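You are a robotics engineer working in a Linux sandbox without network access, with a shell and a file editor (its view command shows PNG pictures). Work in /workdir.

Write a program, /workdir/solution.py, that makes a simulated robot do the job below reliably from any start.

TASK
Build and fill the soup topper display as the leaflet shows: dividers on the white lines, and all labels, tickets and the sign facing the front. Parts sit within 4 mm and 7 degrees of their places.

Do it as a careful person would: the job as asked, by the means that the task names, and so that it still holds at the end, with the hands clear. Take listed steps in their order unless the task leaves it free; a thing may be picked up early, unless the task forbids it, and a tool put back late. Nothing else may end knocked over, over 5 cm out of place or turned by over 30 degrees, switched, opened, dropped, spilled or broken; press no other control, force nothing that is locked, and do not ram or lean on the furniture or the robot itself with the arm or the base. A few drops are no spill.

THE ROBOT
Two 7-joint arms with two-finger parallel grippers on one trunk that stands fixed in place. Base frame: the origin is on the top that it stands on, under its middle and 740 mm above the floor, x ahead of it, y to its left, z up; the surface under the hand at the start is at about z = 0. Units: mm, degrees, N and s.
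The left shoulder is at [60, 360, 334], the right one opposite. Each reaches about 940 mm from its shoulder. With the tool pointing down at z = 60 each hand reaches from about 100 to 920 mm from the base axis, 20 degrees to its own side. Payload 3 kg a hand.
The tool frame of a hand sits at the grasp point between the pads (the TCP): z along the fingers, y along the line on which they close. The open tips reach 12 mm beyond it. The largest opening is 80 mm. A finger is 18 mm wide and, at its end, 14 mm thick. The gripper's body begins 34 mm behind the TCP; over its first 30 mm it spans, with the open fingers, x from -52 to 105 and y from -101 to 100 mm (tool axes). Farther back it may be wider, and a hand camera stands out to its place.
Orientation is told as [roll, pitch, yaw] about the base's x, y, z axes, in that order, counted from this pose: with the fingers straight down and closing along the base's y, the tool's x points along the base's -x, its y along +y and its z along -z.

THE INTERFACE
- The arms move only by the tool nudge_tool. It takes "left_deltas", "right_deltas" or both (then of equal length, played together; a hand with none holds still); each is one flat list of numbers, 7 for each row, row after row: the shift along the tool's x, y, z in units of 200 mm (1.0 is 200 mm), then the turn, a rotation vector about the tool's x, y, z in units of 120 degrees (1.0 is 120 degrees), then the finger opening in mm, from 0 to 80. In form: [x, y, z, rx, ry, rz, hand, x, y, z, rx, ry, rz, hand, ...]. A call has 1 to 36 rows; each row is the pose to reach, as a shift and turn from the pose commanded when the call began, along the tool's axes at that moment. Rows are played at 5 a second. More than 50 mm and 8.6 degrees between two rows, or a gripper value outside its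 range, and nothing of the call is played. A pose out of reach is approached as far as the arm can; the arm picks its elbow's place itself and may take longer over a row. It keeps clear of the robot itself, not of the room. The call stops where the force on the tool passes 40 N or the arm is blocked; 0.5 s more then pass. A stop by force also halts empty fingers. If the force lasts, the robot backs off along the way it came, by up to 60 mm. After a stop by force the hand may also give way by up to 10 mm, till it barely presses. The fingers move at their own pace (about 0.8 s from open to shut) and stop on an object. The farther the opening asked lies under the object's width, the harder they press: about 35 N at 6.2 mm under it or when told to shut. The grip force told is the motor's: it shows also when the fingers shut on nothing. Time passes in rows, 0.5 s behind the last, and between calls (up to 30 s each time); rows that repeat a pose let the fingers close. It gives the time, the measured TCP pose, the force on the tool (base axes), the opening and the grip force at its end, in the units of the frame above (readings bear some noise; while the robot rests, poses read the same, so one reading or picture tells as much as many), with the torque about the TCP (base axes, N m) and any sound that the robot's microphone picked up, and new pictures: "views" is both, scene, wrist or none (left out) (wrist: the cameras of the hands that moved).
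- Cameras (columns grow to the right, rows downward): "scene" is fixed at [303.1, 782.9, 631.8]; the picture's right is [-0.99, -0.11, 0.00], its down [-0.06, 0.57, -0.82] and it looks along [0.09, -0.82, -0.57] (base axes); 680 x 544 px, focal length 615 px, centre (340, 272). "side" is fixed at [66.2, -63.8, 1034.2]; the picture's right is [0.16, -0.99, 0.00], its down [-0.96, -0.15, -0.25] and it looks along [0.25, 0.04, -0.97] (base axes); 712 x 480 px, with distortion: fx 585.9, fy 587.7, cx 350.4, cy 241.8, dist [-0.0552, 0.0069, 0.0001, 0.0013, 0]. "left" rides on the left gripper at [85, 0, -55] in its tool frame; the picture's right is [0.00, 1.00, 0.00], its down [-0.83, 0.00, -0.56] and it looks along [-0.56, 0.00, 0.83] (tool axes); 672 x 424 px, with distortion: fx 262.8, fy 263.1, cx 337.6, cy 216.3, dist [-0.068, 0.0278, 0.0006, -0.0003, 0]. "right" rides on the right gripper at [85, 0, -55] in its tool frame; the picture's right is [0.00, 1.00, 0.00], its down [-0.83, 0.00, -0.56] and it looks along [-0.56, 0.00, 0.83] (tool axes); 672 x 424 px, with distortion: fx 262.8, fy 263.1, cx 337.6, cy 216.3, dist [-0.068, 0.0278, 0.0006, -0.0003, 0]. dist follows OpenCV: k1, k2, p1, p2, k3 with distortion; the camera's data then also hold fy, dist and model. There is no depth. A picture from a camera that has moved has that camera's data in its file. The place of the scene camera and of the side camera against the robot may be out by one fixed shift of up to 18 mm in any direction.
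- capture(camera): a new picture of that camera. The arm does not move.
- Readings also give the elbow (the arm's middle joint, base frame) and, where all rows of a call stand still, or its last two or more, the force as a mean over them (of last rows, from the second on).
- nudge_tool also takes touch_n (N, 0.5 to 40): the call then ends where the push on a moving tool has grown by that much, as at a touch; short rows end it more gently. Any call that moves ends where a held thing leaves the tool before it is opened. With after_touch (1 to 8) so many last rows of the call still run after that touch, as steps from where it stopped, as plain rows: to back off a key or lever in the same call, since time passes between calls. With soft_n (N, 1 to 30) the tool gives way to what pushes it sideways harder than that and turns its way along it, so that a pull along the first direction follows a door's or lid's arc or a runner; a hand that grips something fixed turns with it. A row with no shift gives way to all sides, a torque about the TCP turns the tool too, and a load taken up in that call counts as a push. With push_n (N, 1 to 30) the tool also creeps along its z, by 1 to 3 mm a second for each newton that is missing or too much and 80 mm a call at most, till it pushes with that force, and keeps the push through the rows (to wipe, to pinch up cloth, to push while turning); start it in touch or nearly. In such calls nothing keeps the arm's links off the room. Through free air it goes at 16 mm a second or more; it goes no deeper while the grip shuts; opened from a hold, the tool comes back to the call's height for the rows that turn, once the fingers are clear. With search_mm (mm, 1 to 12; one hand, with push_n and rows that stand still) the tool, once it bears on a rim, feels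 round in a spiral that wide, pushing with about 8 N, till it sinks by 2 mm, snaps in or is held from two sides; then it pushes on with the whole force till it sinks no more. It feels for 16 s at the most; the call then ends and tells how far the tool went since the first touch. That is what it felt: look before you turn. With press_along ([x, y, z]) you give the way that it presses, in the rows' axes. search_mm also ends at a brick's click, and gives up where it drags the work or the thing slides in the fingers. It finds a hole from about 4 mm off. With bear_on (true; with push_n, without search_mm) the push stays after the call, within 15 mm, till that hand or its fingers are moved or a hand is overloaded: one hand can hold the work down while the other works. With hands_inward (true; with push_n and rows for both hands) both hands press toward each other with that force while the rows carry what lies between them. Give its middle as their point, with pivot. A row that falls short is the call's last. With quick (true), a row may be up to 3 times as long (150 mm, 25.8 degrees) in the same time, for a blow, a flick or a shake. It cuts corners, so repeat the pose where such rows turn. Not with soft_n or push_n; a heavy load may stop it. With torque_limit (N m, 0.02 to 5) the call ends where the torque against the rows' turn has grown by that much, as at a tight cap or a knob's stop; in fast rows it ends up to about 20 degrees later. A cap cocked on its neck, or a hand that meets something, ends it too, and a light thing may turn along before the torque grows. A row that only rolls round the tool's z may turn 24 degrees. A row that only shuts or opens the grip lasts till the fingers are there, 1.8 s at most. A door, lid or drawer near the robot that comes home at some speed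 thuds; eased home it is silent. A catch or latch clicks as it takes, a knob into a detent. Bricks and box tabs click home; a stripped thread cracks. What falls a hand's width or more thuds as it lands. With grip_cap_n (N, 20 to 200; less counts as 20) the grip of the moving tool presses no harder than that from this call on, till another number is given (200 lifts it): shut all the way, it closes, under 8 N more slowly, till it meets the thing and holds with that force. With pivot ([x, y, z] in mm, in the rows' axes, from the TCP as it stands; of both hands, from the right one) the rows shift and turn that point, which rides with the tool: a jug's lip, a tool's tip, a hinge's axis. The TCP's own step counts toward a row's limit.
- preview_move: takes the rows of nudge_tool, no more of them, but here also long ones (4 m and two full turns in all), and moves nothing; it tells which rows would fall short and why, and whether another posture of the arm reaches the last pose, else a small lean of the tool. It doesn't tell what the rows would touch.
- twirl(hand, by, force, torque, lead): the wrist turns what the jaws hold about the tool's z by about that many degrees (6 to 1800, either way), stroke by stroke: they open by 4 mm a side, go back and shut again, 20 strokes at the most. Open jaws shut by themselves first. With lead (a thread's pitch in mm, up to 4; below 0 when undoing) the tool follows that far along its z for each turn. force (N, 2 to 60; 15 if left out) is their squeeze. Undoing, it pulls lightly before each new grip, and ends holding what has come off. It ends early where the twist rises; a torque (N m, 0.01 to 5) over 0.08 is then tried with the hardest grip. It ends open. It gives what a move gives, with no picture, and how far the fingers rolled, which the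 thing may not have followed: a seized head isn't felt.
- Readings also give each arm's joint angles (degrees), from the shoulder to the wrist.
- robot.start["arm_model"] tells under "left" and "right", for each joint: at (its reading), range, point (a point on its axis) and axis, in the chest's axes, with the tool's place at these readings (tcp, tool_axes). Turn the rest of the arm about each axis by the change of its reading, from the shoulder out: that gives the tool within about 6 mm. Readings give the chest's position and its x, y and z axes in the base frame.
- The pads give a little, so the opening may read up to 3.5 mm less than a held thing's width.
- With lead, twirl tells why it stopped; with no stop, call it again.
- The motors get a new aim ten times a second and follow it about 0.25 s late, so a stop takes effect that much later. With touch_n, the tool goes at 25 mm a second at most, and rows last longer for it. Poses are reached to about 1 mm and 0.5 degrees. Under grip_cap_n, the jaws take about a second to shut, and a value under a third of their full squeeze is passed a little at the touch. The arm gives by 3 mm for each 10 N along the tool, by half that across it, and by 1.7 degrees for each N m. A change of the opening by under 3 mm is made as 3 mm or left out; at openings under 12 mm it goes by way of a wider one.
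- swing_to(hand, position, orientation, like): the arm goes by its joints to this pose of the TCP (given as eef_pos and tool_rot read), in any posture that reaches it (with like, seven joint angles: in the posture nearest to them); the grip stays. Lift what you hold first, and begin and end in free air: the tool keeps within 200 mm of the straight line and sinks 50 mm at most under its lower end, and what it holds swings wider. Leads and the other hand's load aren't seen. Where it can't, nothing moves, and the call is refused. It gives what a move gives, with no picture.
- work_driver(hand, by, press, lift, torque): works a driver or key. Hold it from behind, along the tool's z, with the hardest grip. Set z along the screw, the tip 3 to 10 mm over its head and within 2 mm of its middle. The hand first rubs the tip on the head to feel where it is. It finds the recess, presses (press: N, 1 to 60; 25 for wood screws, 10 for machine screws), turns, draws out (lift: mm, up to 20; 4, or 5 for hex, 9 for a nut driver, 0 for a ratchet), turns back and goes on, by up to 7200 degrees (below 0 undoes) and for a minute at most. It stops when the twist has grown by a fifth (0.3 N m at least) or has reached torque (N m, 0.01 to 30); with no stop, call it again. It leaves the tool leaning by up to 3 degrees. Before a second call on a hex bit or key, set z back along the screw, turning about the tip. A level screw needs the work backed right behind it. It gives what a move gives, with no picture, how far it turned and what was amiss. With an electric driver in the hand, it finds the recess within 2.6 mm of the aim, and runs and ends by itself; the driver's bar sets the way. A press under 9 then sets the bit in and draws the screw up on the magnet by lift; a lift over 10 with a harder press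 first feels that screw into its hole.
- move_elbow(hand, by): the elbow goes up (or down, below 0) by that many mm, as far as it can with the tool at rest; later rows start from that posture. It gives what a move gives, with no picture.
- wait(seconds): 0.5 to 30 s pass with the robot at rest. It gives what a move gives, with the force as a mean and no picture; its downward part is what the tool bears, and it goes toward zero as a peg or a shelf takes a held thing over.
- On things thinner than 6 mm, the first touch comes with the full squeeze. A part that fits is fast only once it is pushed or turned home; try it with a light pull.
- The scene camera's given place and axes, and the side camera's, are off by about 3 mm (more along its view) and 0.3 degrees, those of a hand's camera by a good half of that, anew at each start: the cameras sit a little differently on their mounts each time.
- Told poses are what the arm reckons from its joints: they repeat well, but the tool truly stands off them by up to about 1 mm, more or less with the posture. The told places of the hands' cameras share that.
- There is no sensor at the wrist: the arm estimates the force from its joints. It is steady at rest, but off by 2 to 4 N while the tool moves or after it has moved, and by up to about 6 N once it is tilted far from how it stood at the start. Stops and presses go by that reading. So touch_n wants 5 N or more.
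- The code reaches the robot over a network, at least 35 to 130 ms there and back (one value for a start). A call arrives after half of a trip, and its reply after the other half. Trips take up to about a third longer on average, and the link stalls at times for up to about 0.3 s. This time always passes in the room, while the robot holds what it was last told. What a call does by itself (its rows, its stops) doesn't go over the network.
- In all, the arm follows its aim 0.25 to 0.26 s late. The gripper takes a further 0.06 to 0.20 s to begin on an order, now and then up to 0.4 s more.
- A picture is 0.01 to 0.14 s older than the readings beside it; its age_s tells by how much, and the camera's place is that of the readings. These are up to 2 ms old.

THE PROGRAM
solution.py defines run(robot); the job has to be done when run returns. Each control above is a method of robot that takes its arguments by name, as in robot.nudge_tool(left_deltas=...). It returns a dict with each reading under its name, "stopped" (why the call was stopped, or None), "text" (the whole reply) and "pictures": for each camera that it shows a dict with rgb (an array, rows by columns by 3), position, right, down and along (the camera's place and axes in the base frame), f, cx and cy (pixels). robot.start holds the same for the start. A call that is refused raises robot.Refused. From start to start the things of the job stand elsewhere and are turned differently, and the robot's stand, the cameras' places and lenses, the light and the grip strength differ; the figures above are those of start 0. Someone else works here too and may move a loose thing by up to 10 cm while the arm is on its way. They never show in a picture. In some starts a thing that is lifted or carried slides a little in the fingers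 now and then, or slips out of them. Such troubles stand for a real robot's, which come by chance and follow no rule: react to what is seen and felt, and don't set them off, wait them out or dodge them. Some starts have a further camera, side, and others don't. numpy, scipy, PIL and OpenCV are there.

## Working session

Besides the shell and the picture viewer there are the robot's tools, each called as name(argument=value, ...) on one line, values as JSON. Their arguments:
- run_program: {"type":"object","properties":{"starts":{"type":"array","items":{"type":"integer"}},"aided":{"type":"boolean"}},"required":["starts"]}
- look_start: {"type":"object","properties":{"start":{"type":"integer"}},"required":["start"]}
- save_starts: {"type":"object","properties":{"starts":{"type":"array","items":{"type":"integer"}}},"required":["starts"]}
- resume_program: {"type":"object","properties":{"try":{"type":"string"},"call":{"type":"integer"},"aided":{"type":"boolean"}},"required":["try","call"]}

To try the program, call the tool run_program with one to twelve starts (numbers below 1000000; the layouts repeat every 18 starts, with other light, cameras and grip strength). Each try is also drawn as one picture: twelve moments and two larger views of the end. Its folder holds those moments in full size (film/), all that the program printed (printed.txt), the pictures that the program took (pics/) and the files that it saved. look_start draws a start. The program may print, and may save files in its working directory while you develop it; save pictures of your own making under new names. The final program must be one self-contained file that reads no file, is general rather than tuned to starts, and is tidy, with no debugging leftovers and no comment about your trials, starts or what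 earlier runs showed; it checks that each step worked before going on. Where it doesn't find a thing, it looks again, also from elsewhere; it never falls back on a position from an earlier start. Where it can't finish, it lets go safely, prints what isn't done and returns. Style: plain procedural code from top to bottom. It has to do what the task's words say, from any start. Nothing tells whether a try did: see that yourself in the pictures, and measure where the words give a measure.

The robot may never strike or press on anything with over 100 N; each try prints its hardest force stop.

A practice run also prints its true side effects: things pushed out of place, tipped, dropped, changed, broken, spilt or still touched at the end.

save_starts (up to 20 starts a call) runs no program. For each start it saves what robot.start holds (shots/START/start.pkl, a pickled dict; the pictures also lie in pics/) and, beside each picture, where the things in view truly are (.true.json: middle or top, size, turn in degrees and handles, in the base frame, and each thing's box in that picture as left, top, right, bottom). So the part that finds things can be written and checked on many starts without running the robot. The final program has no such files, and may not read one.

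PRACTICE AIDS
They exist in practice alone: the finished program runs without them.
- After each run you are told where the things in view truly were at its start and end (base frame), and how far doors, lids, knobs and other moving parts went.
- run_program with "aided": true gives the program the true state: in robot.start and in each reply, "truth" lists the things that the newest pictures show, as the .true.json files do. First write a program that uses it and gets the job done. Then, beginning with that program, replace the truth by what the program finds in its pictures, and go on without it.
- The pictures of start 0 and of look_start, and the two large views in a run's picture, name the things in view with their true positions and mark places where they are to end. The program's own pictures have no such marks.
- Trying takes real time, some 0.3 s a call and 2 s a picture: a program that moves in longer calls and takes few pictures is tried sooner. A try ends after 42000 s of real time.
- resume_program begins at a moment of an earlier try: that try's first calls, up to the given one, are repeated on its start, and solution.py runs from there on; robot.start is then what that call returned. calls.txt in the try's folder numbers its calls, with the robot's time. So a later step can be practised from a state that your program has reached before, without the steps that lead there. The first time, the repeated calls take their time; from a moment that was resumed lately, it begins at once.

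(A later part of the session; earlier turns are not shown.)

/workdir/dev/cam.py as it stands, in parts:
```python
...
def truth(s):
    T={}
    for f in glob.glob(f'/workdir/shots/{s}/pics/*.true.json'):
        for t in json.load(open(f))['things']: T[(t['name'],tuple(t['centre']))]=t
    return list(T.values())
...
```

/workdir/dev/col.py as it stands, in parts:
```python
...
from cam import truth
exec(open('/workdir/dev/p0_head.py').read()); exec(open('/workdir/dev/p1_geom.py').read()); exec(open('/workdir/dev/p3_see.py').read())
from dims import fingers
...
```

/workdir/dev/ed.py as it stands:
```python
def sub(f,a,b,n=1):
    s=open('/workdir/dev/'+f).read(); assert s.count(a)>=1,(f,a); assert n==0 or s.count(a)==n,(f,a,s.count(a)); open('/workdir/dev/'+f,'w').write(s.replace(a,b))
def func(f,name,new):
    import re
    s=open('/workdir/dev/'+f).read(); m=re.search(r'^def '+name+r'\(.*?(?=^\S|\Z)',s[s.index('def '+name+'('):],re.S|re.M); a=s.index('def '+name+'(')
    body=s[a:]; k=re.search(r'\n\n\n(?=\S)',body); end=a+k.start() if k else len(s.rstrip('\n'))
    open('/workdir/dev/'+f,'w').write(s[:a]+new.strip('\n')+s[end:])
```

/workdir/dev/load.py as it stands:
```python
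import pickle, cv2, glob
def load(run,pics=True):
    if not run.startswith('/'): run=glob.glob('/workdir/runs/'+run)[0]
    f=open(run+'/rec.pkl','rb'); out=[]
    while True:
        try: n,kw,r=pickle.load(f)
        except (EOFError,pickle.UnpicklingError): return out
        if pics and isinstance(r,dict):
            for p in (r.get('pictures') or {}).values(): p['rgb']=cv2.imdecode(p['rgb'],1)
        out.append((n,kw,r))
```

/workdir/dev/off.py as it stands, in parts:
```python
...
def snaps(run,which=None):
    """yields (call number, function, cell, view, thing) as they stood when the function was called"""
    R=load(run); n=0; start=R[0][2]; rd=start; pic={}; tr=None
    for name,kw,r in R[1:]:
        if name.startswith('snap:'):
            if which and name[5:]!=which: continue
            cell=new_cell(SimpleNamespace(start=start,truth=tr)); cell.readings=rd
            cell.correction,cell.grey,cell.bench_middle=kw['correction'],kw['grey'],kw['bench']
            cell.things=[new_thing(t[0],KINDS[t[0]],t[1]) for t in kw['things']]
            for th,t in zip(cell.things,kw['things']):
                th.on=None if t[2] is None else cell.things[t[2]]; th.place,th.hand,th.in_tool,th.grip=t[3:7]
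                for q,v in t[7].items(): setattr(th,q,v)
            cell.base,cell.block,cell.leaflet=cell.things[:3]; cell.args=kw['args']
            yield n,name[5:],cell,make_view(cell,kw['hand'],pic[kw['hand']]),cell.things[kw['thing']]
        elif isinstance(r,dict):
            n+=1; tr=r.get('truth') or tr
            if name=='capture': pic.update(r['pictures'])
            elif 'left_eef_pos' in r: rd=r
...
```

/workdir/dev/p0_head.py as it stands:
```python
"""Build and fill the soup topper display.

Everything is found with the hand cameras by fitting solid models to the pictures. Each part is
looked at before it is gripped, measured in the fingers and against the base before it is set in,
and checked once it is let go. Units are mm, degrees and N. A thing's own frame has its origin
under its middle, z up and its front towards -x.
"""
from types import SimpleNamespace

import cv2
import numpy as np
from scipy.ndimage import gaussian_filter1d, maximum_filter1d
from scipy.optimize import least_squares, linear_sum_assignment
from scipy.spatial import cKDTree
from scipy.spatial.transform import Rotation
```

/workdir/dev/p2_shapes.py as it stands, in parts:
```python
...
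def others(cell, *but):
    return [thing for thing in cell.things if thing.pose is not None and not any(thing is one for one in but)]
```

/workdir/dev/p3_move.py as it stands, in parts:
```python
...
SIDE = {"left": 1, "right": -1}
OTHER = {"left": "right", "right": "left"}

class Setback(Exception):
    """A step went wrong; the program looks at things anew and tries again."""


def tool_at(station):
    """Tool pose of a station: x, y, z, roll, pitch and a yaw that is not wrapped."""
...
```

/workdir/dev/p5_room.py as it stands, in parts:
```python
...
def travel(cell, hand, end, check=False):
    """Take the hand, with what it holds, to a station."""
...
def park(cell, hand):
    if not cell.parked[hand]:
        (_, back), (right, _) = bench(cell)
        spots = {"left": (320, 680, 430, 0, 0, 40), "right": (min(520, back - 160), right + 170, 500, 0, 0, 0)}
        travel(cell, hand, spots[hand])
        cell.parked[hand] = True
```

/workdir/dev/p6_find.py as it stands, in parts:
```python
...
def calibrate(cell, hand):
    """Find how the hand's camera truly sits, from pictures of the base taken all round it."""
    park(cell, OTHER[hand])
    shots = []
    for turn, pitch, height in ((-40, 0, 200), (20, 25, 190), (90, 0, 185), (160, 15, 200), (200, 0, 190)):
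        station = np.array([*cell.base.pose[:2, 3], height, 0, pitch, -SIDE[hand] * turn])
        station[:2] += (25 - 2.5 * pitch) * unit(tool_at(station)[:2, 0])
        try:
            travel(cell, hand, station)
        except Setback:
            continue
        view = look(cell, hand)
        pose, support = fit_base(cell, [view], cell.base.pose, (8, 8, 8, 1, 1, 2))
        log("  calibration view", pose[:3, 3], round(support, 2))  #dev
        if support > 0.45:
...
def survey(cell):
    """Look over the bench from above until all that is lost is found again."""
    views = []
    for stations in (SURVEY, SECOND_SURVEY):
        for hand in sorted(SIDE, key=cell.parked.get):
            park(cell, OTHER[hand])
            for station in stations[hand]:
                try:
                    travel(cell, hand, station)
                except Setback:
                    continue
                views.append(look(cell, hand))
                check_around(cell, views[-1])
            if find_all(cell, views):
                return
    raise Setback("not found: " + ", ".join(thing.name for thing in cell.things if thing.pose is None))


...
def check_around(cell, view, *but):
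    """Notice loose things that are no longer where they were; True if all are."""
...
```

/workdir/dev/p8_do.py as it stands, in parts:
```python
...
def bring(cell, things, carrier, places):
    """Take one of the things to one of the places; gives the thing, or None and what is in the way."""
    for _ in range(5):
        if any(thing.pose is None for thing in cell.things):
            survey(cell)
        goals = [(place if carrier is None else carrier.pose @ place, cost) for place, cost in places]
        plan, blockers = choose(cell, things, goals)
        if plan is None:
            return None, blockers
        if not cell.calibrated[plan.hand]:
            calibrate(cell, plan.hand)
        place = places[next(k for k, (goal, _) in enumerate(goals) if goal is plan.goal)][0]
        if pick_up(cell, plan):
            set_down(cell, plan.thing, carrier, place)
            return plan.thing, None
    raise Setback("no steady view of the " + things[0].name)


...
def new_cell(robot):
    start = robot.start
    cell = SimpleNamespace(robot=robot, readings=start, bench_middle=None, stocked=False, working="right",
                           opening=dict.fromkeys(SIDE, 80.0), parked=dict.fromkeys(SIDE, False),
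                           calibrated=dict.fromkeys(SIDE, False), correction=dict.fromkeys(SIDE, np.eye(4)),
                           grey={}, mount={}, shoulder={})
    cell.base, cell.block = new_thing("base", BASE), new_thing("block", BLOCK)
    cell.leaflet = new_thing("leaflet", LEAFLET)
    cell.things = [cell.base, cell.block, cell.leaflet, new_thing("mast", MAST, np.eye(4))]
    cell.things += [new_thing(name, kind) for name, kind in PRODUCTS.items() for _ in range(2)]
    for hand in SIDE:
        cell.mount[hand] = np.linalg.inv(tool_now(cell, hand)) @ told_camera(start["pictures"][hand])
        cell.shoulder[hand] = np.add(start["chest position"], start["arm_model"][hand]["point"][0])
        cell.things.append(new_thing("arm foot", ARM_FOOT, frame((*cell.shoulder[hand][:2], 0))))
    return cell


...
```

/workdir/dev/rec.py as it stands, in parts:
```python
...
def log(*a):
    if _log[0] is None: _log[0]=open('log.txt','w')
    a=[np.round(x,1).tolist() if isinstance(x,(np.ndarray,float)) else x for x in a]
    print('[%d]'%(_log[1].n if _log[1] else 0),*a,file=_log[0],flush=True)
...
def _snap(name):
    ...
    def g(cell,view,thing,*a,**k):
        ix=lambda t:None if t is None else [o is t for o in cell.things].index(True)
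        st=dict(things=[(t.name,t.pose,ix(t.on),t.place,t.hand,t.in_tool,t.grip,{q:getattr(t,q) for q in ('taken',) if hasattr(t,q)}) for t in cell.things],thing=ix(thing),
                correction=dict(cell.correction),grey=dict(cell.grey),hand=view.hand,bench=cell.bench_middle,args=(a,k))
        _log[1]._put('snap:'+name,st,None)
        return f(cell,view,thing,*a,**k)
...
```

run_program(starts=[0,7,12], aided=true)

```text
start 0: the program ran to its end; ended at 207 s after 120 calls; force stops 0; side effects: none; picture: runs/009_start0/film.png
truly, at the start (base frame, mm): lane divider middle [386.0, 326.0, 29.0], turned -103.0 degrees; lane divider middle [376.0, 285.0, 29.0], turned -103.0 degrees; lane divider middle [366.0, 245.0, 29.0], turned -103.0 degrees; lane divider middle [356.0, 204.0, 29.0], turned -103.0 degrees; header sign middle [469.0, 242.0, 83.0], turned -103.0 degrees; herb salt carton middle [168.0, -29.0, 31.0], turned -150.0 degrees; herb salt carton middle [475.0, -167.0, 31.0], turned 131.0 degrees; green price ticket middle [276.0, 288.0, 30.0], turned -103.0 degrees; crouton carton middle [248.0, -295.0, 46.0], turned 62.0 degrees; crouton carton middle [300.0, -197.0, 46.0], turned 105.0 degrees; yellow price ticket middle [290.0, 349.0, 30.0], turned -103.0 degrees; chili oil bottle middle [573.0, -309.0, 53.0], turned 93.0 degrees; chili oil bottle middle [113.0, -164.0, 53.0], turned 137.0 degrees; red price ticket middle [261.0, 227.0, 30.0], turned -103.0 degrees; leaflet middle [632.0, 41.0, 133.0], turned -91.0 degrees; parts block middle [371.0, 265.0, 18.0], turned -103.0 degrees
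truly, at the end (base frame, mm): lane divider middle [368.0, 80.0, 31.0], turned -90.0 degrees; lane divider middle [369.0, 32.0, 31.0], turned -90.0 degrees; lane divider middle [368.0, -28.0, 31.0], turned -90.0 degrees; lane divider middle [367.0, -64.0, 31.0], turned -90.0 degrees; header sign middle [469.0, 242.0, 83.0], turned -104.0 degrees; herb salt carton middle [168.0, -29.0, 31.0], turned -150.0 degrees; herb salt carton middle [475.0, -167.0, 31.0], turned 131.0 degrees; green price ticket middle [276.0, 289.0, 30.0], turned -104.0 degrees; crouton carton middle [248.0, -295.0, 46.0], turned 62.0 degrees; crouton carton middle [300.0, -197.0, 46.0], turned 105.0 degrees; yellow price ticket middle [291.0, 350.0, 30.0], turned -103.0 degrees; chili oil bottle middle [573.0, -309.0, 53.0], turned 93.0 degrees; chili oil bottle middle [113.0, -164.0, 53.0], turned 137.0 degrees; red price ticket middle [261.0, 228.0, 30.0], turned -104.0 degrees; parts block middle [371.0, 266.0, 18.0], turned -104.0 degrees; display base middle [368.0, 8.0, 20.0], turned -90.0 degrees

    pose, support = fit(cell, [view], thing, guess, seat_spread(thing), guess, (8, 5, 3, 2, 1.5))
                                                    ~~~~~~~~~~~^^^^^^^
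  File "solution.py", line 985, in seat_spread
    if thing.kind in PRODUCTS.values():
       ^^^^^^^^^^^^^^^^^^^^^^^^^^^^^^^
ValueError: The truth value of an array with more than one element is ambiguous. Use a.any() or a.all()

start 7: the program ran to its end; ended at 202 s after 115 calls; force stops 0; side effects: none; picture: runs/009_start7/film.png
truly, at the start (base frame, mm): lane divider middle [414.0, 301.0, 29.0], turned -103.0 degrees; lane divider middle [404.0, 260.0, 29.0], turned -103.0 degrees; lane divider middle [395.0, 219.0, 29.0], turned -103.0 degrees; lane divider middle [386.0, 178.0, 29.0], turned -103.0 degrees; header sign middle [497.0, 217.0, 83.0], turned -103.0 degrees; herb salt carton middle [544.0, -177.0, 31.0], turned -97.0 degrees; herb salt carton middle [213.0, -276.0, 31.0], turned 73.0 degrees; green price ticket middle [304.0, 261.0, 30.0], turned -103.0 degrees; crouton carton middle [246.0, -68.0, 46.0], turned -108.0 degrees; crouton carton middle [313.0, -281.0, 46.0], turned 171.0 degrees; yellow price ticket middle [318.0, 323.0, 30.0], turned -103.0 degrees; chili oil bottle middle [460.0, -260.0, 53.0], turned 49.0 degrees; chili oil bottle middle [314.0, -168.0, 53.0], turned -114.0 degrees; red price ticket middle [290.0, 200.0, 30.0], turned -103.0 degrees; leaflet middle [667.0, 87.0, 133.0], turned -88.0 degrees; parts block middle [400.0, 239.0, 18.0], turned -103.0 degrees
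truly, at the end (base frame, mm): lane divider middle [418.0, 81.0, 31.0], turned -90.0 degrees; lane divider middle [418.0, 32.0, 31.0], turned -90.0 degrees; lane divider middle [418.0, -28.0, 31.0], turned -90.0 degrees; lane divider middle [418.0, -64.0, 31.0], turned -90.0 degrees; header sign middle [498.0, 218.0, 83.0], turned -103.0 degrees; herb salt carton middle [544.0, -177.0, 31.0], turned -97.0 degrees; herb salt carton middle [213.0, -276.0, 31.0], turned 73.0 degrees; green price ticket middle [304.0, 262.0, 30.0], turned -103.0 degrees; crouton carton middle [246.0, -68.0, 46.0], turned -108.0 degrees; crouton carton middle [313.0, -281.0, 46.0], turned 171.0 degrees; yellow price ticket middle [318.0, 324.0, 30.0], turned -103.0 degrees; chili oil bottle middle [460.0, -260.0, 53.0], turned 49.0 degrees; chili oil bottle middle [314.0, -168.0, 53.0], turned -114.0 degrees; red price ticket middle [290.0, 201.0, 30.0], turned -103.0 degrees; parts block middle [400.0, 241.0, 18.0], turned -103.0 degrees; display base middle [418.0, 8.0, 20.0], turned -90.0 degrees

    pose, support = fit(cell, [view], thing, guess, seat_spread(thing), guess, (8, 5, 3, 2, 1.5))
                                                    ~~~~~~~~~~~^^^^^^^
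  File "solution.py", line 985, in seat_spread
    if thing.kind in PRODUCTS.values():
       ^^^^^^^^^^^^^^^^^^^^^^^^^^^^^^^
ValueError: The truth value of an array with more than one element is ambiguous. Use a.any() or a.all()

start 12: the program ran to its end; ended at 291 s after 134 calls; force stops 0; side effects: none; picture: runs/009_start12/film.png
truly, at the start (base frame, mm): lane divider middle [374.0, 336.0, 29.0], turned -103.0 degrees; lane divider middle [365.0, 295.0, 29.0], turned -103.0 degrees; lane divider middle [355.0, 255.0, 29.0], turned -103.0 degrees; lane divider middle [345.0, 214.0, 29.0], turned -103.0 degrees; header sign middle [457.0, 252.0, 83.0], turned -103.0 degrees; herb salt carton middle [430.0, -139.0, 31.0], turned -145.0 degrees; herb salt carton middle [317.0, -165.0, 31.0], turned 18.0 degrees; green price ticket middle [264.0, 298.0, 30.0], turned -103.0 degrees; crouton carton middle [235.0, -347.0, 46.0], turned -105.0 degrees; crouton carton middle [455.0, -278.0, 46.0], turned -158.0 degrees; yellow price ticket middle [279.0, 359.0, 30.0], turned -103.0 degrees; chili oil bottle middle [412.0, -381.0, 53.0], turned -140.0 degrees; chili oil bottle middle [661.0, -313.0, 53.0], turned -36.0 degrees; red price ticket middle [250.0, 237.0, 30.0], turned -103.0 degrees; leaflet middle [668.0, 16.0, 133.0], turned -88.0 degrees; display base middle [418.0, 8.0, 20.0], turned -90.0 degrees
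truly, at the end (base frame, mm): lane divider middle [417.0, -64.0, 31.0], turned -90.0 degrees; lane divider middle [419.0, 32.0, 31.0], turned -90.0 degrees; lane divider middle [418.0, -28.0, 31.0], turned -90.0 degrees; lane divider middle [347.0, 215.0, 29.0], turned -103.0 degrees; header sign middle [458.0, 253.0, 83.0], turned -103.0 degrees; herb salt carton middle [430.0, -139.0, 31.0], turned -145.0 degrees; herb salt carton middle [317.0, -165.0, 31.0], turned 18.0 degrees; green price ticket middle [265.0, 299.0, 30.0], turned -103.0 degrees; crouton carton middle [235.0, -347.0, 46.0], turned -105.0 degrees; crouton carton middle [455.0, -278.0, 46.0], turned -158.0 degrees; yellow price ticket middle [279.0, 360.0, 30.0], turned -103.0 degrees; chili oil bottle middle [412.0, -381.0, 53.0], turned -140.0 degrees; chili oil bottle middle [661.0, -313.0, 53.0], turned -36.0 degrees; red price ticket middle [250.0, 238.0, 30.0], turned -103.0 degrees; drying board middle [298.0, 800.0, 20.0], turned -90.0 degrees
Not done: divider, yellow ticket, green ticket, red ticket, herb carton, herb carton, crouton carton, crouton carton, chili bottle, chili bottle, sign
```

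```bash
cd /workdir && cat > dev/lg.sh <<'E'
#!/bin/bash
grep -v "stop: stopped in row.*changed by as much\|move ended\|calibration view" /workdir/runs/$1/log.txt | sed 's/-0\.0\b/0/g; s/\b0\.0\b/0/g; s/, /,/g; s/  */ /g' | cut -c1-${2:-200}
E
chmod +x dev/lg.sh; dev/lg.sh 009_start12 | sed -n '10,200p'; grep -c "lowered" runs/009_start{0,7}/log.txt
```

```text
[13] found chili bottle [411.5,-380.1,0] -47.0 match 0.8 1125
[13] STEP divider [0,-72.0] 23.8
[13] try divider right [347.9,213.4,48.2,0,0,-13.4] [418.3,-62.9,42.5,0.1,0.2,-0.2] cost 0.1 room 8.0
[25] calibrated right [1.1,0.01,-0.17,0.19,-0.06,-0.19] [418.0,8.4,0] [-0.4,0,-0.2,0.2,0.1,-0.2,0,0,0.2,-0.1,0,0.2,0.2,-0.1,-0.1]
[28] block [359.8,274.9,0] -13.5 support 0.99 swell -0.43
[28] divider [345.5,213.7,10.2] -13.5 support 1.0 ERR [0.5,-0.3,0.2] -0.5 tilt 0/0
[32] gripped 4.1 37.3 [-1.1,-0.2,1.4]
[34] stop: stopped in row 3 (right hand): the held thing left the tool; the commanded pose is now the measured one
[34] SETBACK the right hand was stopped
[42] found divider [400.7,122.7,0] -4.0 match 1.0 1440
[42] try divider right [354.8,254.5,41.0,0,0,-13.5] [418.0,-63.6,43.0,0,0.1,0] cost 0 room 8.1
[43] preview: 18 right hand would fall short: row 7,8,9,10,11,12,13 (row 7: joint 7 at its end (1 is at the shoulder); short by 10.0 mm and 36.0 degrees; another posture of the arm 
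[43] try divider right [354.8,254.5,41.0,0,0,-13.5] [418.0,-63.6,43.0,0,-0.1,180.0] cost 10.1 room 8.1
[44] preview: 21 right hand would fall short: row 7,8,9,10,11,12,13 (row 7: joint 7 at its end (1 is at the shoulder); short by 10.0 mm and 36.0 degrees; another posture of the arm 
[44] try divider right [364.7,295.3,41.0,0,0,-13.5] [418.0,-63.6,43.0,0,0.1,0] cost 12.0 room 8.1
[45] preview: 18 right hand would fall short: row 7,8,9,10,11,12,13 (row 7: joint 7 at its end (1 is at the shoulder); short by 13.0 mm and 40.0 degrees; another posture of the arm 
[45] try divider right [354.8,254.5,41.0,0,10.0,-13.5] [418.0,-63.6,43.0,0,10.1,0] cost 14.9 room 5.6
[46] preview: 18 right hand would fall short: row 7,8,9,10,11,12,13 (row 7: joint 7 at its end (1 is at the shoulder); short by 11.0 mm and 40.0 degrees; another posture of the arm 
[46] try divider left [354.8,254.5,41.0,0,0,-13.5] [418.0,-63.6,43.0,0,0.1,0] cost 15.0 room 8.1
[59] calibrated left [0.11,-1.65,-4.04,-0.13,-0.04,-0.14] [417.9,8.6,0] [-0.1,0.1,0.1,0.1,-0.3,0,0.1,0.2,-0.2,-0.1,0,0,0,0,0]
[62] block [359.5,276.1,0] -13.4 support 0.95 swell -0.39
[62] divider [355.2,255.8,9.8] -13.3 support 1.0 ERR [0.2,0.7,-0.2] -0.3 tilt 0.4/0
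[62] not there any more: divider [401.6,121.6,0.1] 0.2 3135
[62] new plan needed 1.4 0.2 []
[66] found divider [381.2,134.5,0] -8.0 match 1.0 971
[66] try divider left [364.4,296.6,41.0,0,0,-13.4] [418.0,-63.4,43.0,-0.1,0.1,0.1] cost 0.1 room 8.1
[69] block [359.9,276.0,0] -13.4 support 0.71 swell -0.50
[69] divider [365.1,296.7,9.9] -13.3 support 1.0 ERR [0,1.5,-0.1] -0.3 tilt 0.7/0
[69] not there any more: divider [379.6,126.7,0] 0.2 3082
[69] new plan needed 0.7 0.2 []
[73] found divider [629.6,-78.5,0] 173.0 match 1.0 882
[73] try divider left [374.5,337.3,41.0,0,0,-13.4] [418.0,-63.4,43.0,-0.1,0.1,0.1] cost 0.1 room 8.1
[76] block [359.5,276.1,0] -13.3 support 0.72 swell -0.39
[76] divider [374.5,337.4,10.0] -13.3 support 1.0 ERR [0.4,1.3,0] -0.3 tilt 0.5/0
[79] gripped 4.1 37.3 [1.4,-1.5,1.3]
[82] held divider 0.81 0.81 [0,0,-0.1,-0.1,0,0] [0.1,0,-0.3,-0.2,0.1,0] ERR [0,0.8,-0.3] -0.5 tilt 0.1/0 ERR [-0.2,0.8,0] -0.5 tilt 0.1/0
[86] base [417.7,8.9,0] 0.1 support 0.82 swell -0.07
[86] held divider 0.82 0.81 [-0.1,0,-0.2,-0.1,0.1,-0.1] [0,0,-0.4,-0.1,0.1,-0.1] ERR [0.2,0.2,0.2] 0.2 tilt 0.2/0 ERR [0,0.2,0.4] 0.2 tilt 0.2/0
[86] off aim [0.7,0.2,0.3,-0.2,0.1,0]
[88] lowered: short 0.4 lateral [0.1,-0.2] [0.4,0.7,2.1] 4.1
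[92] base [417.8,8.6,0] 0 support 0.88 swell 0.03
[92] divider [418.4,-63.3,11.6] 0.3 support 1.0 ERR [1.4,0.7,-0.4] 0.3 tilt 0.1/0
[92] misfit divider 0.6 0.3
[92] STEP divider [0,-36.0] 165.7
[92] try divider left [355.2,255.8,40.8,0,0,-13.2] [417.9,-27.4,43.0,0,0,0.1] cost 0 room 6.5
[95] block [359.3,276.8,0] -13.3 support 0.97 swell -0.48
[95] divider [355.2,256.5,9.7] -13.3 support 1.0 ERR [0.2,0.4,-0.3] -0.3 tilt 0.2/0
[98] gripped 4.1 36.7 [0,-0.2,2.3]
[101] held divider 0.74 0.82 [0.1,0.2,0.1,-0.2,-0.1,0.2] [0.3,0.2,-0.5,-0.4,-0.6,0.1] ERR [0.3,0.2,-0.2] -0.3 tilt 0.2/0 ERR [0.1,0.2,0.4] -0.3 tilt 0.6/0
[104] base [417.8,8.9,0] 0.1 support 0.82 swell -0.10
[104] held divider 0.83 0.84 [-0.1,0,0,0.1,0.1,-0.1] [-0.1,-0.1,0,0.1,0.3,0] ERR [-0.3,0.5,-0.1] 0.1 tilt 0.4/1 ERR [-0.4,0.5,-0.1] 0.1 tilt 0.6/1
[104] off aim [-0.2,0.4,0,-0.3,-0.2,0]
[106] lowered: short 0.5 lateral [-0.3,-0.1] [1.2,-0.8,4.1] 4.1
[110] base [418.0,8.9,0.1] 0.1 support 0.87 swell 0.01
[110] divider [418.5,-27.1,11.9] 0.1 support 1.0 ERR [0.5,0.9,-0.1] 0.1 tilt 0.1/0
[110] misfit divider 0.5 0.1
[110] STEP divider [0,24.0] 194.0
[110] try divider left [364.4,297.6,40.9,0,0,-13.2] [417.9,32.9,43.1,0,0,0.1] cost 0 room 7.9
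[113] block [360.7,277.1,0] -13.3 support 0.71 swell -0.48
[113] divider [365.7,297.7,9.7] -13.2 support 1.0 ERR [0.7,0.5,-0.3] -0.2 tilt 0.6/0
[116] gripped 4.1 36.6 [0.7,1.1,1.9]
[119] held divider 0.60 0.80 [0.4,0.3,0.3,-0.1,-0.1,-0.1] [1.2,0.3,-0.7,-0.2,-0.5,-0.2] ERR [0,0.8,-0.9] -0.6 tilt 0.4/0 ERR [-0.6,1.0,0] -0.6 tilt 0.6/0
[122] base [417.8,8.7,0.2] 0.1 support 0.82 swell -0.07
[122] held divider 0.90 0.90 [-0.2,-0.1,-0.1,0.1,0.1,-0.1] [-0.1,-0.1,-0.2,0.1,0.3,-0.1] ERR [-0.5,0.8,0.2] 0.2 tilt 0.1/0 ERR [-0.6,0.8,0.3] 0.2 tilt 0.3/0
[122] off aim [-0.2,0,-0.1,0,-0.1,0.1]
[124] lowered: short 0.4 lateral [0.7,0] [-0.6,0.3,2.7] 4.1
[128] base [417.9,8.8,-0.1] 0.1 support 0.87 swell 0.04
[128] divider [419.7,32.7,11.6] 0.2 support 1.0 ERR [0.7,0.7,-0.4] 0.2 tilt 0.1/0
[128] misfit divider 1.9 0.2
[128] STEP divider [0,72.0] 220.1
[128] SETBACK the divider cannot be reached
[129] SETBACK the divider cannot be reached
[130] SETBACK the divider cannot be reached
[131] SETBACK the divider cannot be reached
[132] SETBACK the divider cannot be reached
[134] cpu 71.5
runs/009_start0/log.txt:5
runs/009_start7/log.txt:4
```

```bash
cd /workdir/dev && cat > calls.py <<'E'
import sys,numpy as np
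from load import load
R=[r for r in load(sys.argv[1],False)[1:] if not r[0].startswith('snap') and isinstance(r[2],dict)]
a,b=int(sys.argv[2]),int(sys.argv[3]); w=sys.argv[4] if len(sys.argv)>4 else None
for i in range(a,b+1):
    n,kw,r=R[i-1]
    h='left' if 'left_deltas' in kw or kw.get('camera')=='left' else 'right'
    rows=len(kw.get(h+'_deltas',[]))//7
    print(i,n[:5],h,rows,{k:v for k,v in kw.items() if 'deltas' not in k and k!='camera'},*[r.get(k) for k in ('time_s',h+'_eef_pos',h+'_tool_rot',h+'_grip_width',h+'_grasp_force',h+'_ft_force')] if n!='capture' else '',(r.get('stopped') or '')[:70])
    if w and r.get('truth') and n=='capture': print('     ',[(t['centre'],t['yaw'],t['tilt']) for t in r['truth'] if w in t['name']])
E
python3 calls.py 009_start12 27 39 divider; python3 - <<'E'
import sys; sys.path.insert(0,'/workdir/dev')
from load import load
R=[r for r in load('009_start12',False)[1:] if not r[0].startswith('snap') and isinstance(r[2],dict)]
print(R[33][2]['text'][:600]); print(R[33][2].keys())
E
```

```text
27 nudge right 13 {} 57.2 [347.7, 213.5, 113.3] [0.2, -0.1, -12.7] 15.6 0.0 [0.0, 0.2, -0.6] 
28 captu right 0 {} 
      [([374.0, 336.0, 29.0], -103.0, 0), ([365.0, 295.0, 29.0], -103.0, 0), ([355.0, 255.0, 29.0], -103.0, 0), ([345.0, 214.0, 29.0], -103.0, 0)]
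29 nudge right 2 {} 58.4 [345.3, 213.7, 105.8] [0.2, -0.1, -13.7] 15.6 0.0 [-0.3, -0.5, -1.2] 
30 nudge right 3 {} 59.6 [345.6, 213.9, 67.7] [-0.4, 0.1, -13.7] 15.6 0.1 [-0.6, -0.7, -0.3] 
31 nudge right 8 {'touch_n': 7} 61.8 [345.5, 213.6, 40.4] [0.1, 0.0, -13.4] 15.6 0.1 [-0.7, 0.3, 0.3] 
32 nudge right 3 {'grip_cap_n': 200} 63.2 [345.5, 213.6, 40.5] [0.1, 0.0, -13.4] 4.1 37.3 [-1.1, -0.2, 1.4] 
33 nudge right 3 {} 64.3 [345.3, 213.6, 55.8] [0.1, 0.0, -13.4] 4.1 36.6 [-1.3, 0.2, -0.8] 
34 nudge right 4 {} 65.4 [345.8, 212.9, 104.4] [0.1, 0.0, -13.4] 0.0 28.4 [-0.4, 0.9, 0.1] stopped in row 3 (right hand): the held thing left the tool; the comma
35 nudge right 3 {} 66.8 [345.8, 212.8, 103.9] [0.1, 0.0, -13.4] 12.9 0.0 [-0.6, 0.7, -0.1] 
36 nudge right 6 {} 68.6 [345.1, 212.8, 164.4] [0.1, 0.0, -13.4] 12.9 0.0 [-0.9, 0.3, -0.4] 
37 nudge right 18 {} 72.8 [430.0, -280.3, 400.4] [0.2, 29.9, 0.0] 12.9 0.1 [-2.2, 1.4, 0.3] 
38 captu right 0 {} 
      [([374.0, 336.0, 29.0], -103.0, 0), ([365.0, 295.0, 29.0], -103.0, 0), ([355.0, 255.0, 29.0], -103.0, 0), ([347.0, 214.0, 29.0], -104.0, 0)]
39 nudge right 18 {} 77.2 [419.9, -200.0, 379.7] [-0.1, 15.2, 90.0] 12.9 0.1 [-1.7, 0.9, 0.1] 
time_s: 65.4
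left_eef_pos: [320.5, 680.7, 429.0]
left_tool_rot: [-0.3, 0.1, 39.9]
left_ft_force: [0.2, 0.1, 1.4]
left_ft_torque: [0.16, -0.05, 0.01]
left_grip_width: 79.9
left_grasp_force: 0.1
left_joint angles: [-18.7, -30.0, -26.6, 130.7, -12.9, 77.1, 0.8]
left_elbow: [-41.0, 365.0, 645.1]
right_eef_pos: [345.8, 212.9, 104.4]
right_tool_rot: [0.1, 0.0, -13.4]
right_ft_force: [-0.4, 0.9, 0.1]
right_ft_torque: [-0.06, 0.02, -0.02]
right_grip_width: 0.0
right_grasp_force: 28.4
right_joint angles: [42.4, 35.8, 22.5, 106.3, -19.7, 41.6, 89.4]
right_elbow: [220.9, -169.9, 546.0]
right joints allow
dict_keys(['stopped', 'text', 'time_s', 'left_eef_pos', 'left_tool_rot', 'left_ft_force', 'left_ft_torque', 'left_grip_width', 'left_grasp_force', 'left_joint angles', 'left_elbow', 'right_eef_pos', 'right_tool_rot', 'right_ft_force', 'right_ft_torque', 'right_grip_width', 'right_grasp_force', 'right_joint angles', 'right_elbow', "right joints allow a turn about the tool's z of", 'chest position', 'chest axes', 'stopped in row 3 (right hand)', 'truth', 'pictures'])
```

```bash
cd /workdir/dev && python3 - <<'E'
from load import load
import numpy as np
R=[r for r in load('009_start12',False)[1:] if not r[0].startswith('snap') and isinstance(r[2],dict)]
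print(R[33][2]['text'][600:])
print(R[42][2]['text'])
for i,(n,kw,r) in enumerate(R[:62]):
    if n=='nudge_tool':
        h='left' if 'left_deltas' in kw else 'right'
        print(i+1,h[0],np.int32(r[h+'_eef_pos']),np.int32(r[h+'_tool_rot']),np.int32(r[h+'_joint angles']),np.int32(r[h+'_elbow']))
E
```

```text
 a turn about the tool's z of: [70.0, -320.0]
chest position: [-0.2, 0.2, 334.2]
chest axes: [[1.0, 0.0, 0.0], [0.0, 1.0, 0.0], [0.0, 0.0, 1.0]]
stopped in row 3 (right hand): the held thing left the tool; the commanded pose is now the measured one
right hand would fall short: row 7, 8, 9, 10, 11, 12, 13 (row 7: joint 7 at its end (1 is at the shoulder); short by 10.0 mm and 36.0 degrees; another posture of the arm reaches the last pose)
1 l [430 280 399] [ 0 30  0] [  9 -12   0 120   4 101   9] [ 72 358 660]
3 l [420 190 379] [  0  10 -89] [ 26 -25   2 136  -8  73 -58] [  5 385 655]
5 l [449 339 420] [0 0 0] [  3 -30   0 135   0  75   3] [-29 367 648]
6 r [ 429 -280  399] [ 0 29  0] [  3 -12   5 120   5 101   8] [  70 -352  660]
8 r [ 420 -199  380] [ 0 15 90] [ 21 -24   7 135 -10  76 -58] [   1 -369  655]
10 r [ 449 -249  369] [  0  10 170] [  34  -33  -15  146  -15   58 -141] [ -15 -438  642]
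12 r [ 449 -328  413] [ 0  1 21] [  3 -29   0 135   0  75 -17] [ -25 -363  648]
13 r [ 450 -340  419] [0 0 0] [  0 -30   3 135   1  74   1] [ -28 -354  647]
14 l [320 681 429] [ 0  0 40] [-18 -30 -26 130 -12  77   0] [-41 365 645]
16 r [399  25 198] [  0   0 -40] [  7   6  41 133  -7  41  94] [ 152 -293  639]
18 r [453  21 190] [ 0 25 20] [  1  30  44 106 -10  75  31] [ 269 -295  576]
20 r [419 -16 185] [ 0  0 90] [-20  10  64 137 -14  39 -35] [ 172 -323  638]
22 r [406  13 199] [  0  14 159] [-20  11  70 136 -38  41 -81] [ 169 -318  638]
24 r [441  17 190] [   0    0 -159] [ -25   30   72  126  -39   50 -128] [ 259 -368  592]
26 r [382 141 159] [ 0  0 64] [ 18  27  40 116 -24  44   9] [ 233 -245  585]
27 r [347 213 113] [  0   0 -12] [ 41  35  23 106 -20  42  88] [ 221 -174  549]
29 r [345 213 105] [  0   0 -13] [ 41  35  23 106 -20  41  90] [ 222 -171  546]
30 r [345 213  67] [  0   0 -13] [ 43  40  21 104 -21  39  90] [ 231 -158  526]
31 r [345 213  40] [  0   0 -13] [ 44  43  19 104 -23  36  91] [ 235 -149  511]
32 r [345 213  40] [  0   0 -13] [ 44  43  19 104 -23  36  91] [ 236 -149  511]
33 r [345 213  55] [  0   0 -13] [ 43  41  20 104 -22  37  91] [ 231 -153  520]
34 r [345 212 104] [  0   0 -13] [ 42  35  22 106 -19  41  89] [ 220 -169  546]
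35 r [345 212 103] [  0   0 -13] [ 42  35  22 106 -19  41  89] [ 220 -169  546]
36 r [345 212 164] [  0   0 -13] [ 40  29  24 106 -16  47  87] [ 205 -188  572]
37 r [ 430 -280  400] [ 0 29  0] [  3 -12   5 120   5 102   8] [  70 -352  660]
39 r [ 419 -200  379] [ 0 15 90] [ 21 -24   7 136 -10  75 -58] [   1 -369  654]
41 r [ 449 -250  370] [  0   9 170] [  34  -33  -15  146  -15   58 -141] [ -15 -439  642]
47 r [ 504 -385  472] [ 0  2 35] [  6 -19  -7 118  -3  83 -35] [  32 -374  658]
48 r [ 520 -420  500] [0 0 0] [  0 -17  -6 112  -1  84  -6] [  44 -369  660]
50 l [399  -7 200] [ 0  0 40] [  6   4  40 136  -4  40  90] [138 297 644]
52 l [452  -4 189] [  0  24 -20] [  3  26  40 109  -7  73  27] [254 295 588]
54 l [419  33 186] [  0   0 -90] [-10   4  52 139  -5  38 -43] [145 308 645]
56 l [405   3 199] [   0   14 -160] [ -7   2  55 139 -27  36 -90] [128 300 648]
58 l [441   0 189] [  0   0 160] [ -18   16   61  131  -22   42 -141] [204 330 626]
60 l [392 175 189] [  0   0 -68] [-25 -24  58 157  32  41 -63] [  4 257 639]
61 l [354 254 106] [  0   0 -13] [-41 -18  74 168  48  24 -27] [ 52 247 640]
```

```bash
cd /workdir/dev && python3 - <<'E'
from ed import *
import glob
for f in glob.glob('p[1-8]_*.py'):
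    s=open(f).read().replace('SimpleNamespace(','Record('); open(f,'w').write(s)
s=open('p0_head.py').read()
s+='''

class Record(SimpleNamespace):
    """Named fields; two records are equal only if they are the same one."""
    __eq__, __ne__, __hash__ = object.__eq__, object.__ne__, object.__hash__


class Setback(Exception):
    """A step went wrong; the program looks at things anew and tries again."""
'''
open('p0_head.py','w').write(s)
sub('p3_move.py','''class Setback(Exception):
    """A step went wrong; the program looks at things anew and tries again."""


''','')
sub('p2_shapes.py','not any(thing is one for one in but)','thing not in but')
sub('p7_plan.py','''    park(cell, OTHER[hand])
    cell.working = hand
''','''    park(cell, OTHER[hand])
    cell.working = hand
    if not cell.calibrated[hand]:
        calibrate(cell, hand)
''')
sub('p6_find.py','''    park(cell, OTHER[hand])
    shots = []
    for turn, pitch, height in ((-40, 0, 200), (20, 25, 190), (90, 0, 185), (160, 15, 200), (200, 0, 190)):''','''    shots = []
    for turn, pitch, height in ((200, 0, 190), (160, 15, 200), (90, 0, 185), (-40, 0, 200), (20, 25, 190)):''')
sub('p8_do.py','''        if not cell.calibrated[plan.hand]:
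            calibrate(cell, plan.hand)
''','')
sub('p6_find.py','''                check_around(cell, views[-1])
''','''                check_around(cell, views[-1])
            travel(cell, hand, (450, 340 * SIDE[hand], 420, 0, 0, 0))
''')
E
cd ..; python3 dev/build.py
```

```text
1474 lines
```

run_program(starts=[0,7,9], aided=true)

```text
start 0: the program ran to its end; ended at 66 s after 35 calls; force stops 0; side effects: top divider3 is still touched; picture: runs/010_start0/film.png
truly, at the start (base frame, mm): lane divider middle [386.0, 326.0, 29.0], turned -103.0 degrees; lane divider middle [376.0, 285.0, 29.0], turned -103.0 degrees; lane divider middle [366.0, 245.0, 29.0], turned -103.0 degrees; lane divider middle [356.0, 204.0, 29.0], turned -103.0 degrees; header sign middle [469.0, 242.0, 83.0], turned -103.0 degrees; herb salt carton middle [168.0, -29.0, 31.0], turned -150.0 degrees; herb salt carton middle [475.0, -167.0, 31.0], turned 131.0 degrees; green price ticket middle [276.0, 288.0, 30.0], turned -103.0 degrees; crouton carton middle [248.0, -295.0, 46.0], turned 62.0 degrees; crouton carton middle [300.0, -197.0, 46.0], turned 105.0 degrees; yellow price ticket middle [290.0, 349.0, 30.0], turned -103.0 degrees; chili oil bottle middle [573.0, -309.0, 53.0], turned 93.0 degrees; chili oil bottle middle [113.0, -164.0, 53.0], turned 137.0 degrees; red price ticket middle [261.0, 227.0, 30.0], turned -103.0 degrees; leaflet middle [632.0, 41.0, 133.0], turned -91.0 degrees; parts block middle [371.0, 265.0, 18.0], turned -103.0 degrees
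truly, at the end (base frame, mm): lane divider middle [386.0, 326.0, 29.0], turned -103.0 degrees; lane divider middle [376.0, 285.0, 29.0], turned -103.0 degrees; lane divider middle [366.0, 245.0, 29.0], turned -103.0 degrees; lane divider middle [356.0, 204.0, 94.0], turned -103.0 degrees; header sign middle [469.0, 242.0, 83.0], turned -103.0 degrees; herb salt carton middle [168.0, -29.0, 31.0], turned -150.0 degrees; herb salt carton middle [475.0, -167.0, 31.0], turned 131.0 degrees; green price ticket middle [276.0, 288.0, 30.0], turned -103.0 degrees; crouton carton middle [248.0, -295.0, 46.0], turned 62.0 degrees; crouton carton middle [300.0, -197.0, 46.0], turned 105.0 degrees; yellow price ticket middle [290.0, 349.0, 30.0], turned -103.0 degrees; chili oil bottle middle [573.0, -309.0, 53.0], turned 93.0 degrees; chili oil bottle middle [113.0, -164.0, 53.0], turned 137.0 degrees; red price ticket middle [261.0, 227.0, 30.0], turned -103.0 degrees; parts block middle [371.0, 265.0, 18.0], turned -103.0 degrees; display base middle [368.0, 8.0, 20.0], turned -90.0 degrees
), thing)
    ~~~~~~~~~~~^^^^^^^^^^^^^^^^^^^^^^^^^^^^^^^
  File "solution.py", line 1470, in g
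    _log[1]._put('snap:'+name,st,None)
    ~~~~~~~~~~~~^^^^^^^^^^^^^^^^^^^^^^
  File "solution.py", line 1428, in _put
    _pickle.dump((name,kw,r),s._f); s._f.flush()
    ~~~~~~~~~~~~^^^^^^^^^^^^^^^^^^
_pickle.PicklingError: Can't pickle <class '<run_path>.Record'>: import of module '<run_path>' failed

start 7: the program ran to its end; ended at 65 s after 35 calls; force stops 0; side effects: top divider3 is still touched; picture: runs/010_start7/film.png
truly, at the start (base frame, mm): lane divider middle [414.0, 301.0, 29.0], turned -103.0 degrees; lane divider middle [404.0, 260.0, 29.0], turned -103.0 degrees; lane divider middle [395.0, 219.0, 29.0], turned -103.0 degrees; lane divider middle [386.0, 178.0, 29.0], turned -103.0 degrees; header sign middle [497.0, 217.0, 83.0], turned -103.0 degrees; herb salt carton middle [544.0, -177.0, 31.0], turned -97.0 degrees; herb salt carton middle [213.0, -276.0, 31.0], turned 73.0 degrees; green price ticket middle [304.0, 261.0, 30.0], turned -103.0 degrees; crouton carton middle [246.0, -68.0, 46.0], turned -108.0 degrees; crouton carton middle [313.0, -281.0, 46.0], turned 171.0 degrees; yellow price ticket middle [318.0, 323.0, 30.0], turned -103.0 degrees; chili oil bottle middle [460.0, -260.0, 53.0], turned 49.0 degrees; chili oil bottle middle [314.0, -168.0, 53.0], turned -114.0 degrees; red price ticket middle [290.0, 200.0, 30.0], turned -103.0 degrees; leaflet middle [667.0, 87.0, 133.0], turned -88.0 degrees; parts block middle [400.0, 239.0, 18.0], turned -103.0 degrees
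truly, at the end (base frame, mm): lane divider middle [413.0, 301.0, 29.0], turned -103.0 degrees; lane divider middle [404.0, 260.0, 29.0], turned -103.0 degrees; lane divider middle [395.0, 219.0, 29.0], turned -103.0 degrees; lane divider middle [385.0, 178.0, 94.0], turned -103.0 degrees; header sign middle [497.0, 217.0, 83.0], turned -103.0 degrees; herb salt carton middle [544.0, -177.0, 31.0], turned -97.0 degrees; herb salt carton middle [213.0, -276.0, 31.0], turned 73.0 degrees; green price ticket middle [304.0, 261.0, 30.0], turned -103.0 degrees; crouton carton middle [246.0, -68.0, 46.0], turned -108.0 degrees; crouton carton middle [313.0, -281.0, 46.0], turned 171.0 degrees; yellow price ticket middle [318.0, 322.0, 30.0], turned -103.0 degrees; chili oil bottle middle [460.0, -260.0, 53.0], turned 49.0 degrees; chili oil bottle middle [314.0, -168.0, 53.0], turned -114.0 degrees; red price ticket middle [290.0, 199.0, 30.0], turned -103.0 degrees; parts block middle [399.0, 239.0, 18.0], turned -103.0 degrees; display base middle [418.0, 8.0, 20.0], turned -90.0 degrees
), thing)
    ~~~~~~~~~~~^^^^^^^^^^^^^^^^^^^^^^^^^^^^^^^
  File "solution.py", line 1470, in g
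    _log[1]._put('snap:'+name,st,None)
    ~~~~~~~~~~~~^^^^^^^^^^^^^^^^^^^^^^
  File "solution.py", line 1428, in _put
    _pickle.dump((name,kw,r),s._f); s._f.flush()
    ~~~~~~~~~~~~^^^^^^^^^^^^^^^^^^
_pickle.PicklingError: Can't pickle <class '<run_path>.Record'>: import of module '<run_path>' failed

start 9: the program ran to its end; ended at 61 s after 34 calls; force stops 0; side effects: top divider3 is still touched; picture: runs/010_start9/film.png
truly, at the start (base frame, mm): lane divider middle [362.0, 353.0, 29.0], turned -70.0 degrees; lane divider middle [377.0, 313.0, 29.0], turned -70.0 degrees; lane divider middle [391.0, 274.0, 29.0], turned -70.0 degrees; lane divider middle [406.0, 235.0, 29.0], turned -70.0 degrees; header sign middle [478.0, 329.0, 83.0], turned -70.0 degrees; herb salt carton middle [300.0, -163.0, 31.0], turned -73.0 degrees; herb salt carton middle [161.0, -27.0, 31.0], turned -150.0 degrees; green price ticket middle [292.0, 260.0, 30.0], turned -70.0 degrees; crouton carton middle [422.0, -418.0, 46.0], turned -27.0 degrees; crouton carton middle [573.0, -341.0, 46.0], turned -158.0 degrees; yellow price ticket middle [270.0, 319.0, 30.0], turned -70.0 degrees; chili oil bottle middle [204.0, -286.0, 53.0], turned 34.0 degrees; chili oil bottle middle [425.0, -249.0, 53.0], turned 89.0 degrees; red price ticket middle [314.0, 201.0, 30.0], turned -70.0 degrees; leaflet middle [678.0, -10.0, 133.0], turned -91.0 degrees; display base middle [418.0, 8.0, 20.0], turned -90.0 degrees
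truly, at the end (base frame, mm): lane divider middle [362.0, 353.0, 29.0], turned -70.0 degrees; lane divider middle [377.0, 314.0, 29.0], turned -70.0 degrees; lane divider middle [391.0, 274.0, 29.0], turned -70.0 degrees; lane divider middle [406.0, 235.0, 94.0], turned -69.0 degrees; header sign middle [478.0, 329.0, 83.0], turned -70.0 degrees; herb salt carton middle [300.0, -163.0, 31.0], turned -73.0 degrees; herb salt carton middle [161.0, -27.0, 31.0], turned -150.0 degrees; green price ticket middle [292.0, 260.0, 30.0], turned -70.0 degrees; crouton carton middle [422.0, -418.0, 46.0], turned -27.0 degrees; crouton carton middle [573.0, -341.0, 46.0], turned -158.0 degrees; yellow price ticket middle [270.0, 319.0, 30.0], turned -70.0 degrees; chili oil bottle middle [204.0, -286.0, 53.0], turned 34.0 degrees; chili oil bottle middle [425.0, -249.0, 53.0], turned 89.0 degrees; red price ticket middle [314.0, 201.0, 30.0], turned -70.0 degrees; parts block middle [384.0, 294.0, 18.0], turned -70.0 degrees; display base middle [418.0, 8.0, 20.0], turned -90.0 degrees
), thing)
    ~~~~~~~~~~~^^^^^^^^^^^^^^^^^^^^^^^^^^^^^^^
  File "solution.py", line 1470, in g
    _log[1]._put('snap:'+name,st,None)
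    ~~~~~~~~~~~~^^^^^^^^^^^^^^^^^^^^^^
  File "solution.py", line 1428, in _put
    _pickle.dump((name,kw,r),s._f); s._f.flush()
    ~~~~~~~~~~~~^^^^^^^^^^^^^^^^^^
_pickle.PicklingError: Can't pickle <class '<run_path>.Record'>: import of module '<run_path>' failed
```

```bash
cd /workdir/dev && python3 - <<'E'
from ed import *
sub('rec.py','t.in_tool,t.grip,{','t.in_tool,t.grip and dict(vars(t.grip)),{')
sub('off.py',"th.place,th.hand,th.in_tool,th.grip=t[3:7]","th.place,th.hand,th.in_tool,th.grip=t[3:7]; th.grip=Record(**th.grip) if isinstance(th.grip,dict) else th.grip")
E
cat cam.py | head -40; python3 -c "
from cam import truth
import json
for s in (0,14):
    T=truth(s)
    print(type(T)); print(T if not isinstance(T,dict) else list(T.items())[:3])
" | cut -c1-900
```

```text
import numpy as np, cv2, json, pickle, glob
def loadpic(path):
    j=json.load(open(path.replace('.png','.json')))
    p={k:(np.array(v) if isinstance(v,list) else v) for k,v in j.items()}
    p['rgb']=cv2.imread(path)[:,:,::-1].copy()
    return p
def proj(p,X):
    X=np.asarray(X,float)-p['position']
    z=X@p['along']; x=X@p['right']/z; y=X@p['down']/z
    if 'dist' in p:
        k1,k2,p1,p2,k3=p['dist']; r=x*x+y*y; s=1+r*(k1+r*(k2+r*k3))
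        x,y=x*s+2*p1*x*y+p2*(r+2*x*x), y*s+p1*(r+2*y*y)+2*p2*x*y
    return np.stack([p['f']*x+p['cx'],p.get('fy',p['f'])*y+p['cy']],-1)
def warp(p,o,u,v,nu,nv):
    G=np.asarray(o,float)+np.arange(nu)[None,:,None]*np.asarray(u,float)+np.arange(nv)[:,None,None]*np.asarray(v,float)
    m=proj(p,G).astype(np.float32)
    return cv2.remap(p['rgb'],m[...,0],m[...,1],cv2.INTER_CUBIC)
def truth(s):
    T={}
    for f in glob.glob(f'/workdir/shots/{s}/pics/*.true.json'):
        for t in json.load(open(f))['things']: T[(t['name'],tuple(t['centre']))]=t
    return list(T.values())
def start(s): return pickle.load(open(f'/workdir/shots/{s}/start.pkl','rb'))
<class 'list'>
[{'name': 'lane divider', 'centre': [386.0, 326.0, 29.0], 'size': [4.0, 104.0, 38.0], 'yaw': -103.0, 'tilt': 0, 'foot_top_z': [10.0, 48.0]}, {'name': 'lane divider', 'centre': [376.0, 285.0, 29.0], 'size': [4.0, 104.0, 38.0], 'yaw': -103.0, 'tilt': 0, 'foot_top_z': [10.0, 48.0]}, {'name': 'lane divider', 'centre': [366.0, 245.0, 29.0], 'size': [4.0, 104.0, 38.0], 'yaw': -103.0, 'tilt': 0, 'foot_top_z': [10.0, 48.0]}, {'name': 'lane divider', 'centre': [356.0, 204.0, 29.0], 'size': [4.0, 104.0, 38.0], 'yaw': -103.0, 'tilt': 0, 'foot_top_z': [10.0, 48.0]}, {'name': 'header sign', 'centre': [469.0, 242.0, 83.0], 'size': [170.0, 6.0, 146.0], 'yaw': -103.0, 'tilt': 2, 'foot_top_z': [10.0, 156.0], 'box': [242, -2, 347, 28]}, {'name': 'herb salt carton', 'centre': [168.0, -29.0, 31.0], 'size': [28.0, 40.0, 62.0], 'yaw': -150.0, 'tilt': 0, 'foot_top_z': [0.0, 62.0]}, {'name': 'herb salt carton',
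<class 'list'>
[{'name': 'lane divider', 'centre': [297.0, 364.0, 29.0], 'size': [4.0, 104.0, 38.0], 'yaw': -109.0, 'tilt': 0, 'foot_top_z': [10.0, 48.0]}, {'name': 'lane divider', 'centre': [284.0, 325.0, 29.0], 'size': [4.0, 104.0, 38.0], 'yaw': -109.0, 'tilt': 0, 'foot_top_z': [10.0, 48.0]}, {'name': 'lane divider', 'centre': [270.0, 285.0, 29.0], 'size': [4.0, 104.0, 38.0], 'yaw': -109.0, 'tilt': 0, 'foot_top_z': [10.0, 48.0]}, {'name': 'lane divider', 'centre': [257.0, 245.0, 29.0], 'size': [4.0, 104.0, 38.0], 'yaw': -109.0, 'tilt': 0, 'foot_top_z': [10.0, 48.0]}, {'name': 'header sign', 'centre': [372.0, 272.0, 83.0], 'size': [170.0, 6.0, 146.0], 'yaw': -109.0, 'tilt': 2, 'foot_top_z': [10.0, 156.0]}, {'name': 'herb salt carton', 'centre': [279.0, -108.0, 31.0], 'size': [28.0, 40.0, 62.0], 'yaw': 36.0, 'tilt': 0, 'foot_top_z': [0.0, 62.0]}, {'name': 'herb salt carton', 'centre': [317.0, -211.0, 3
```

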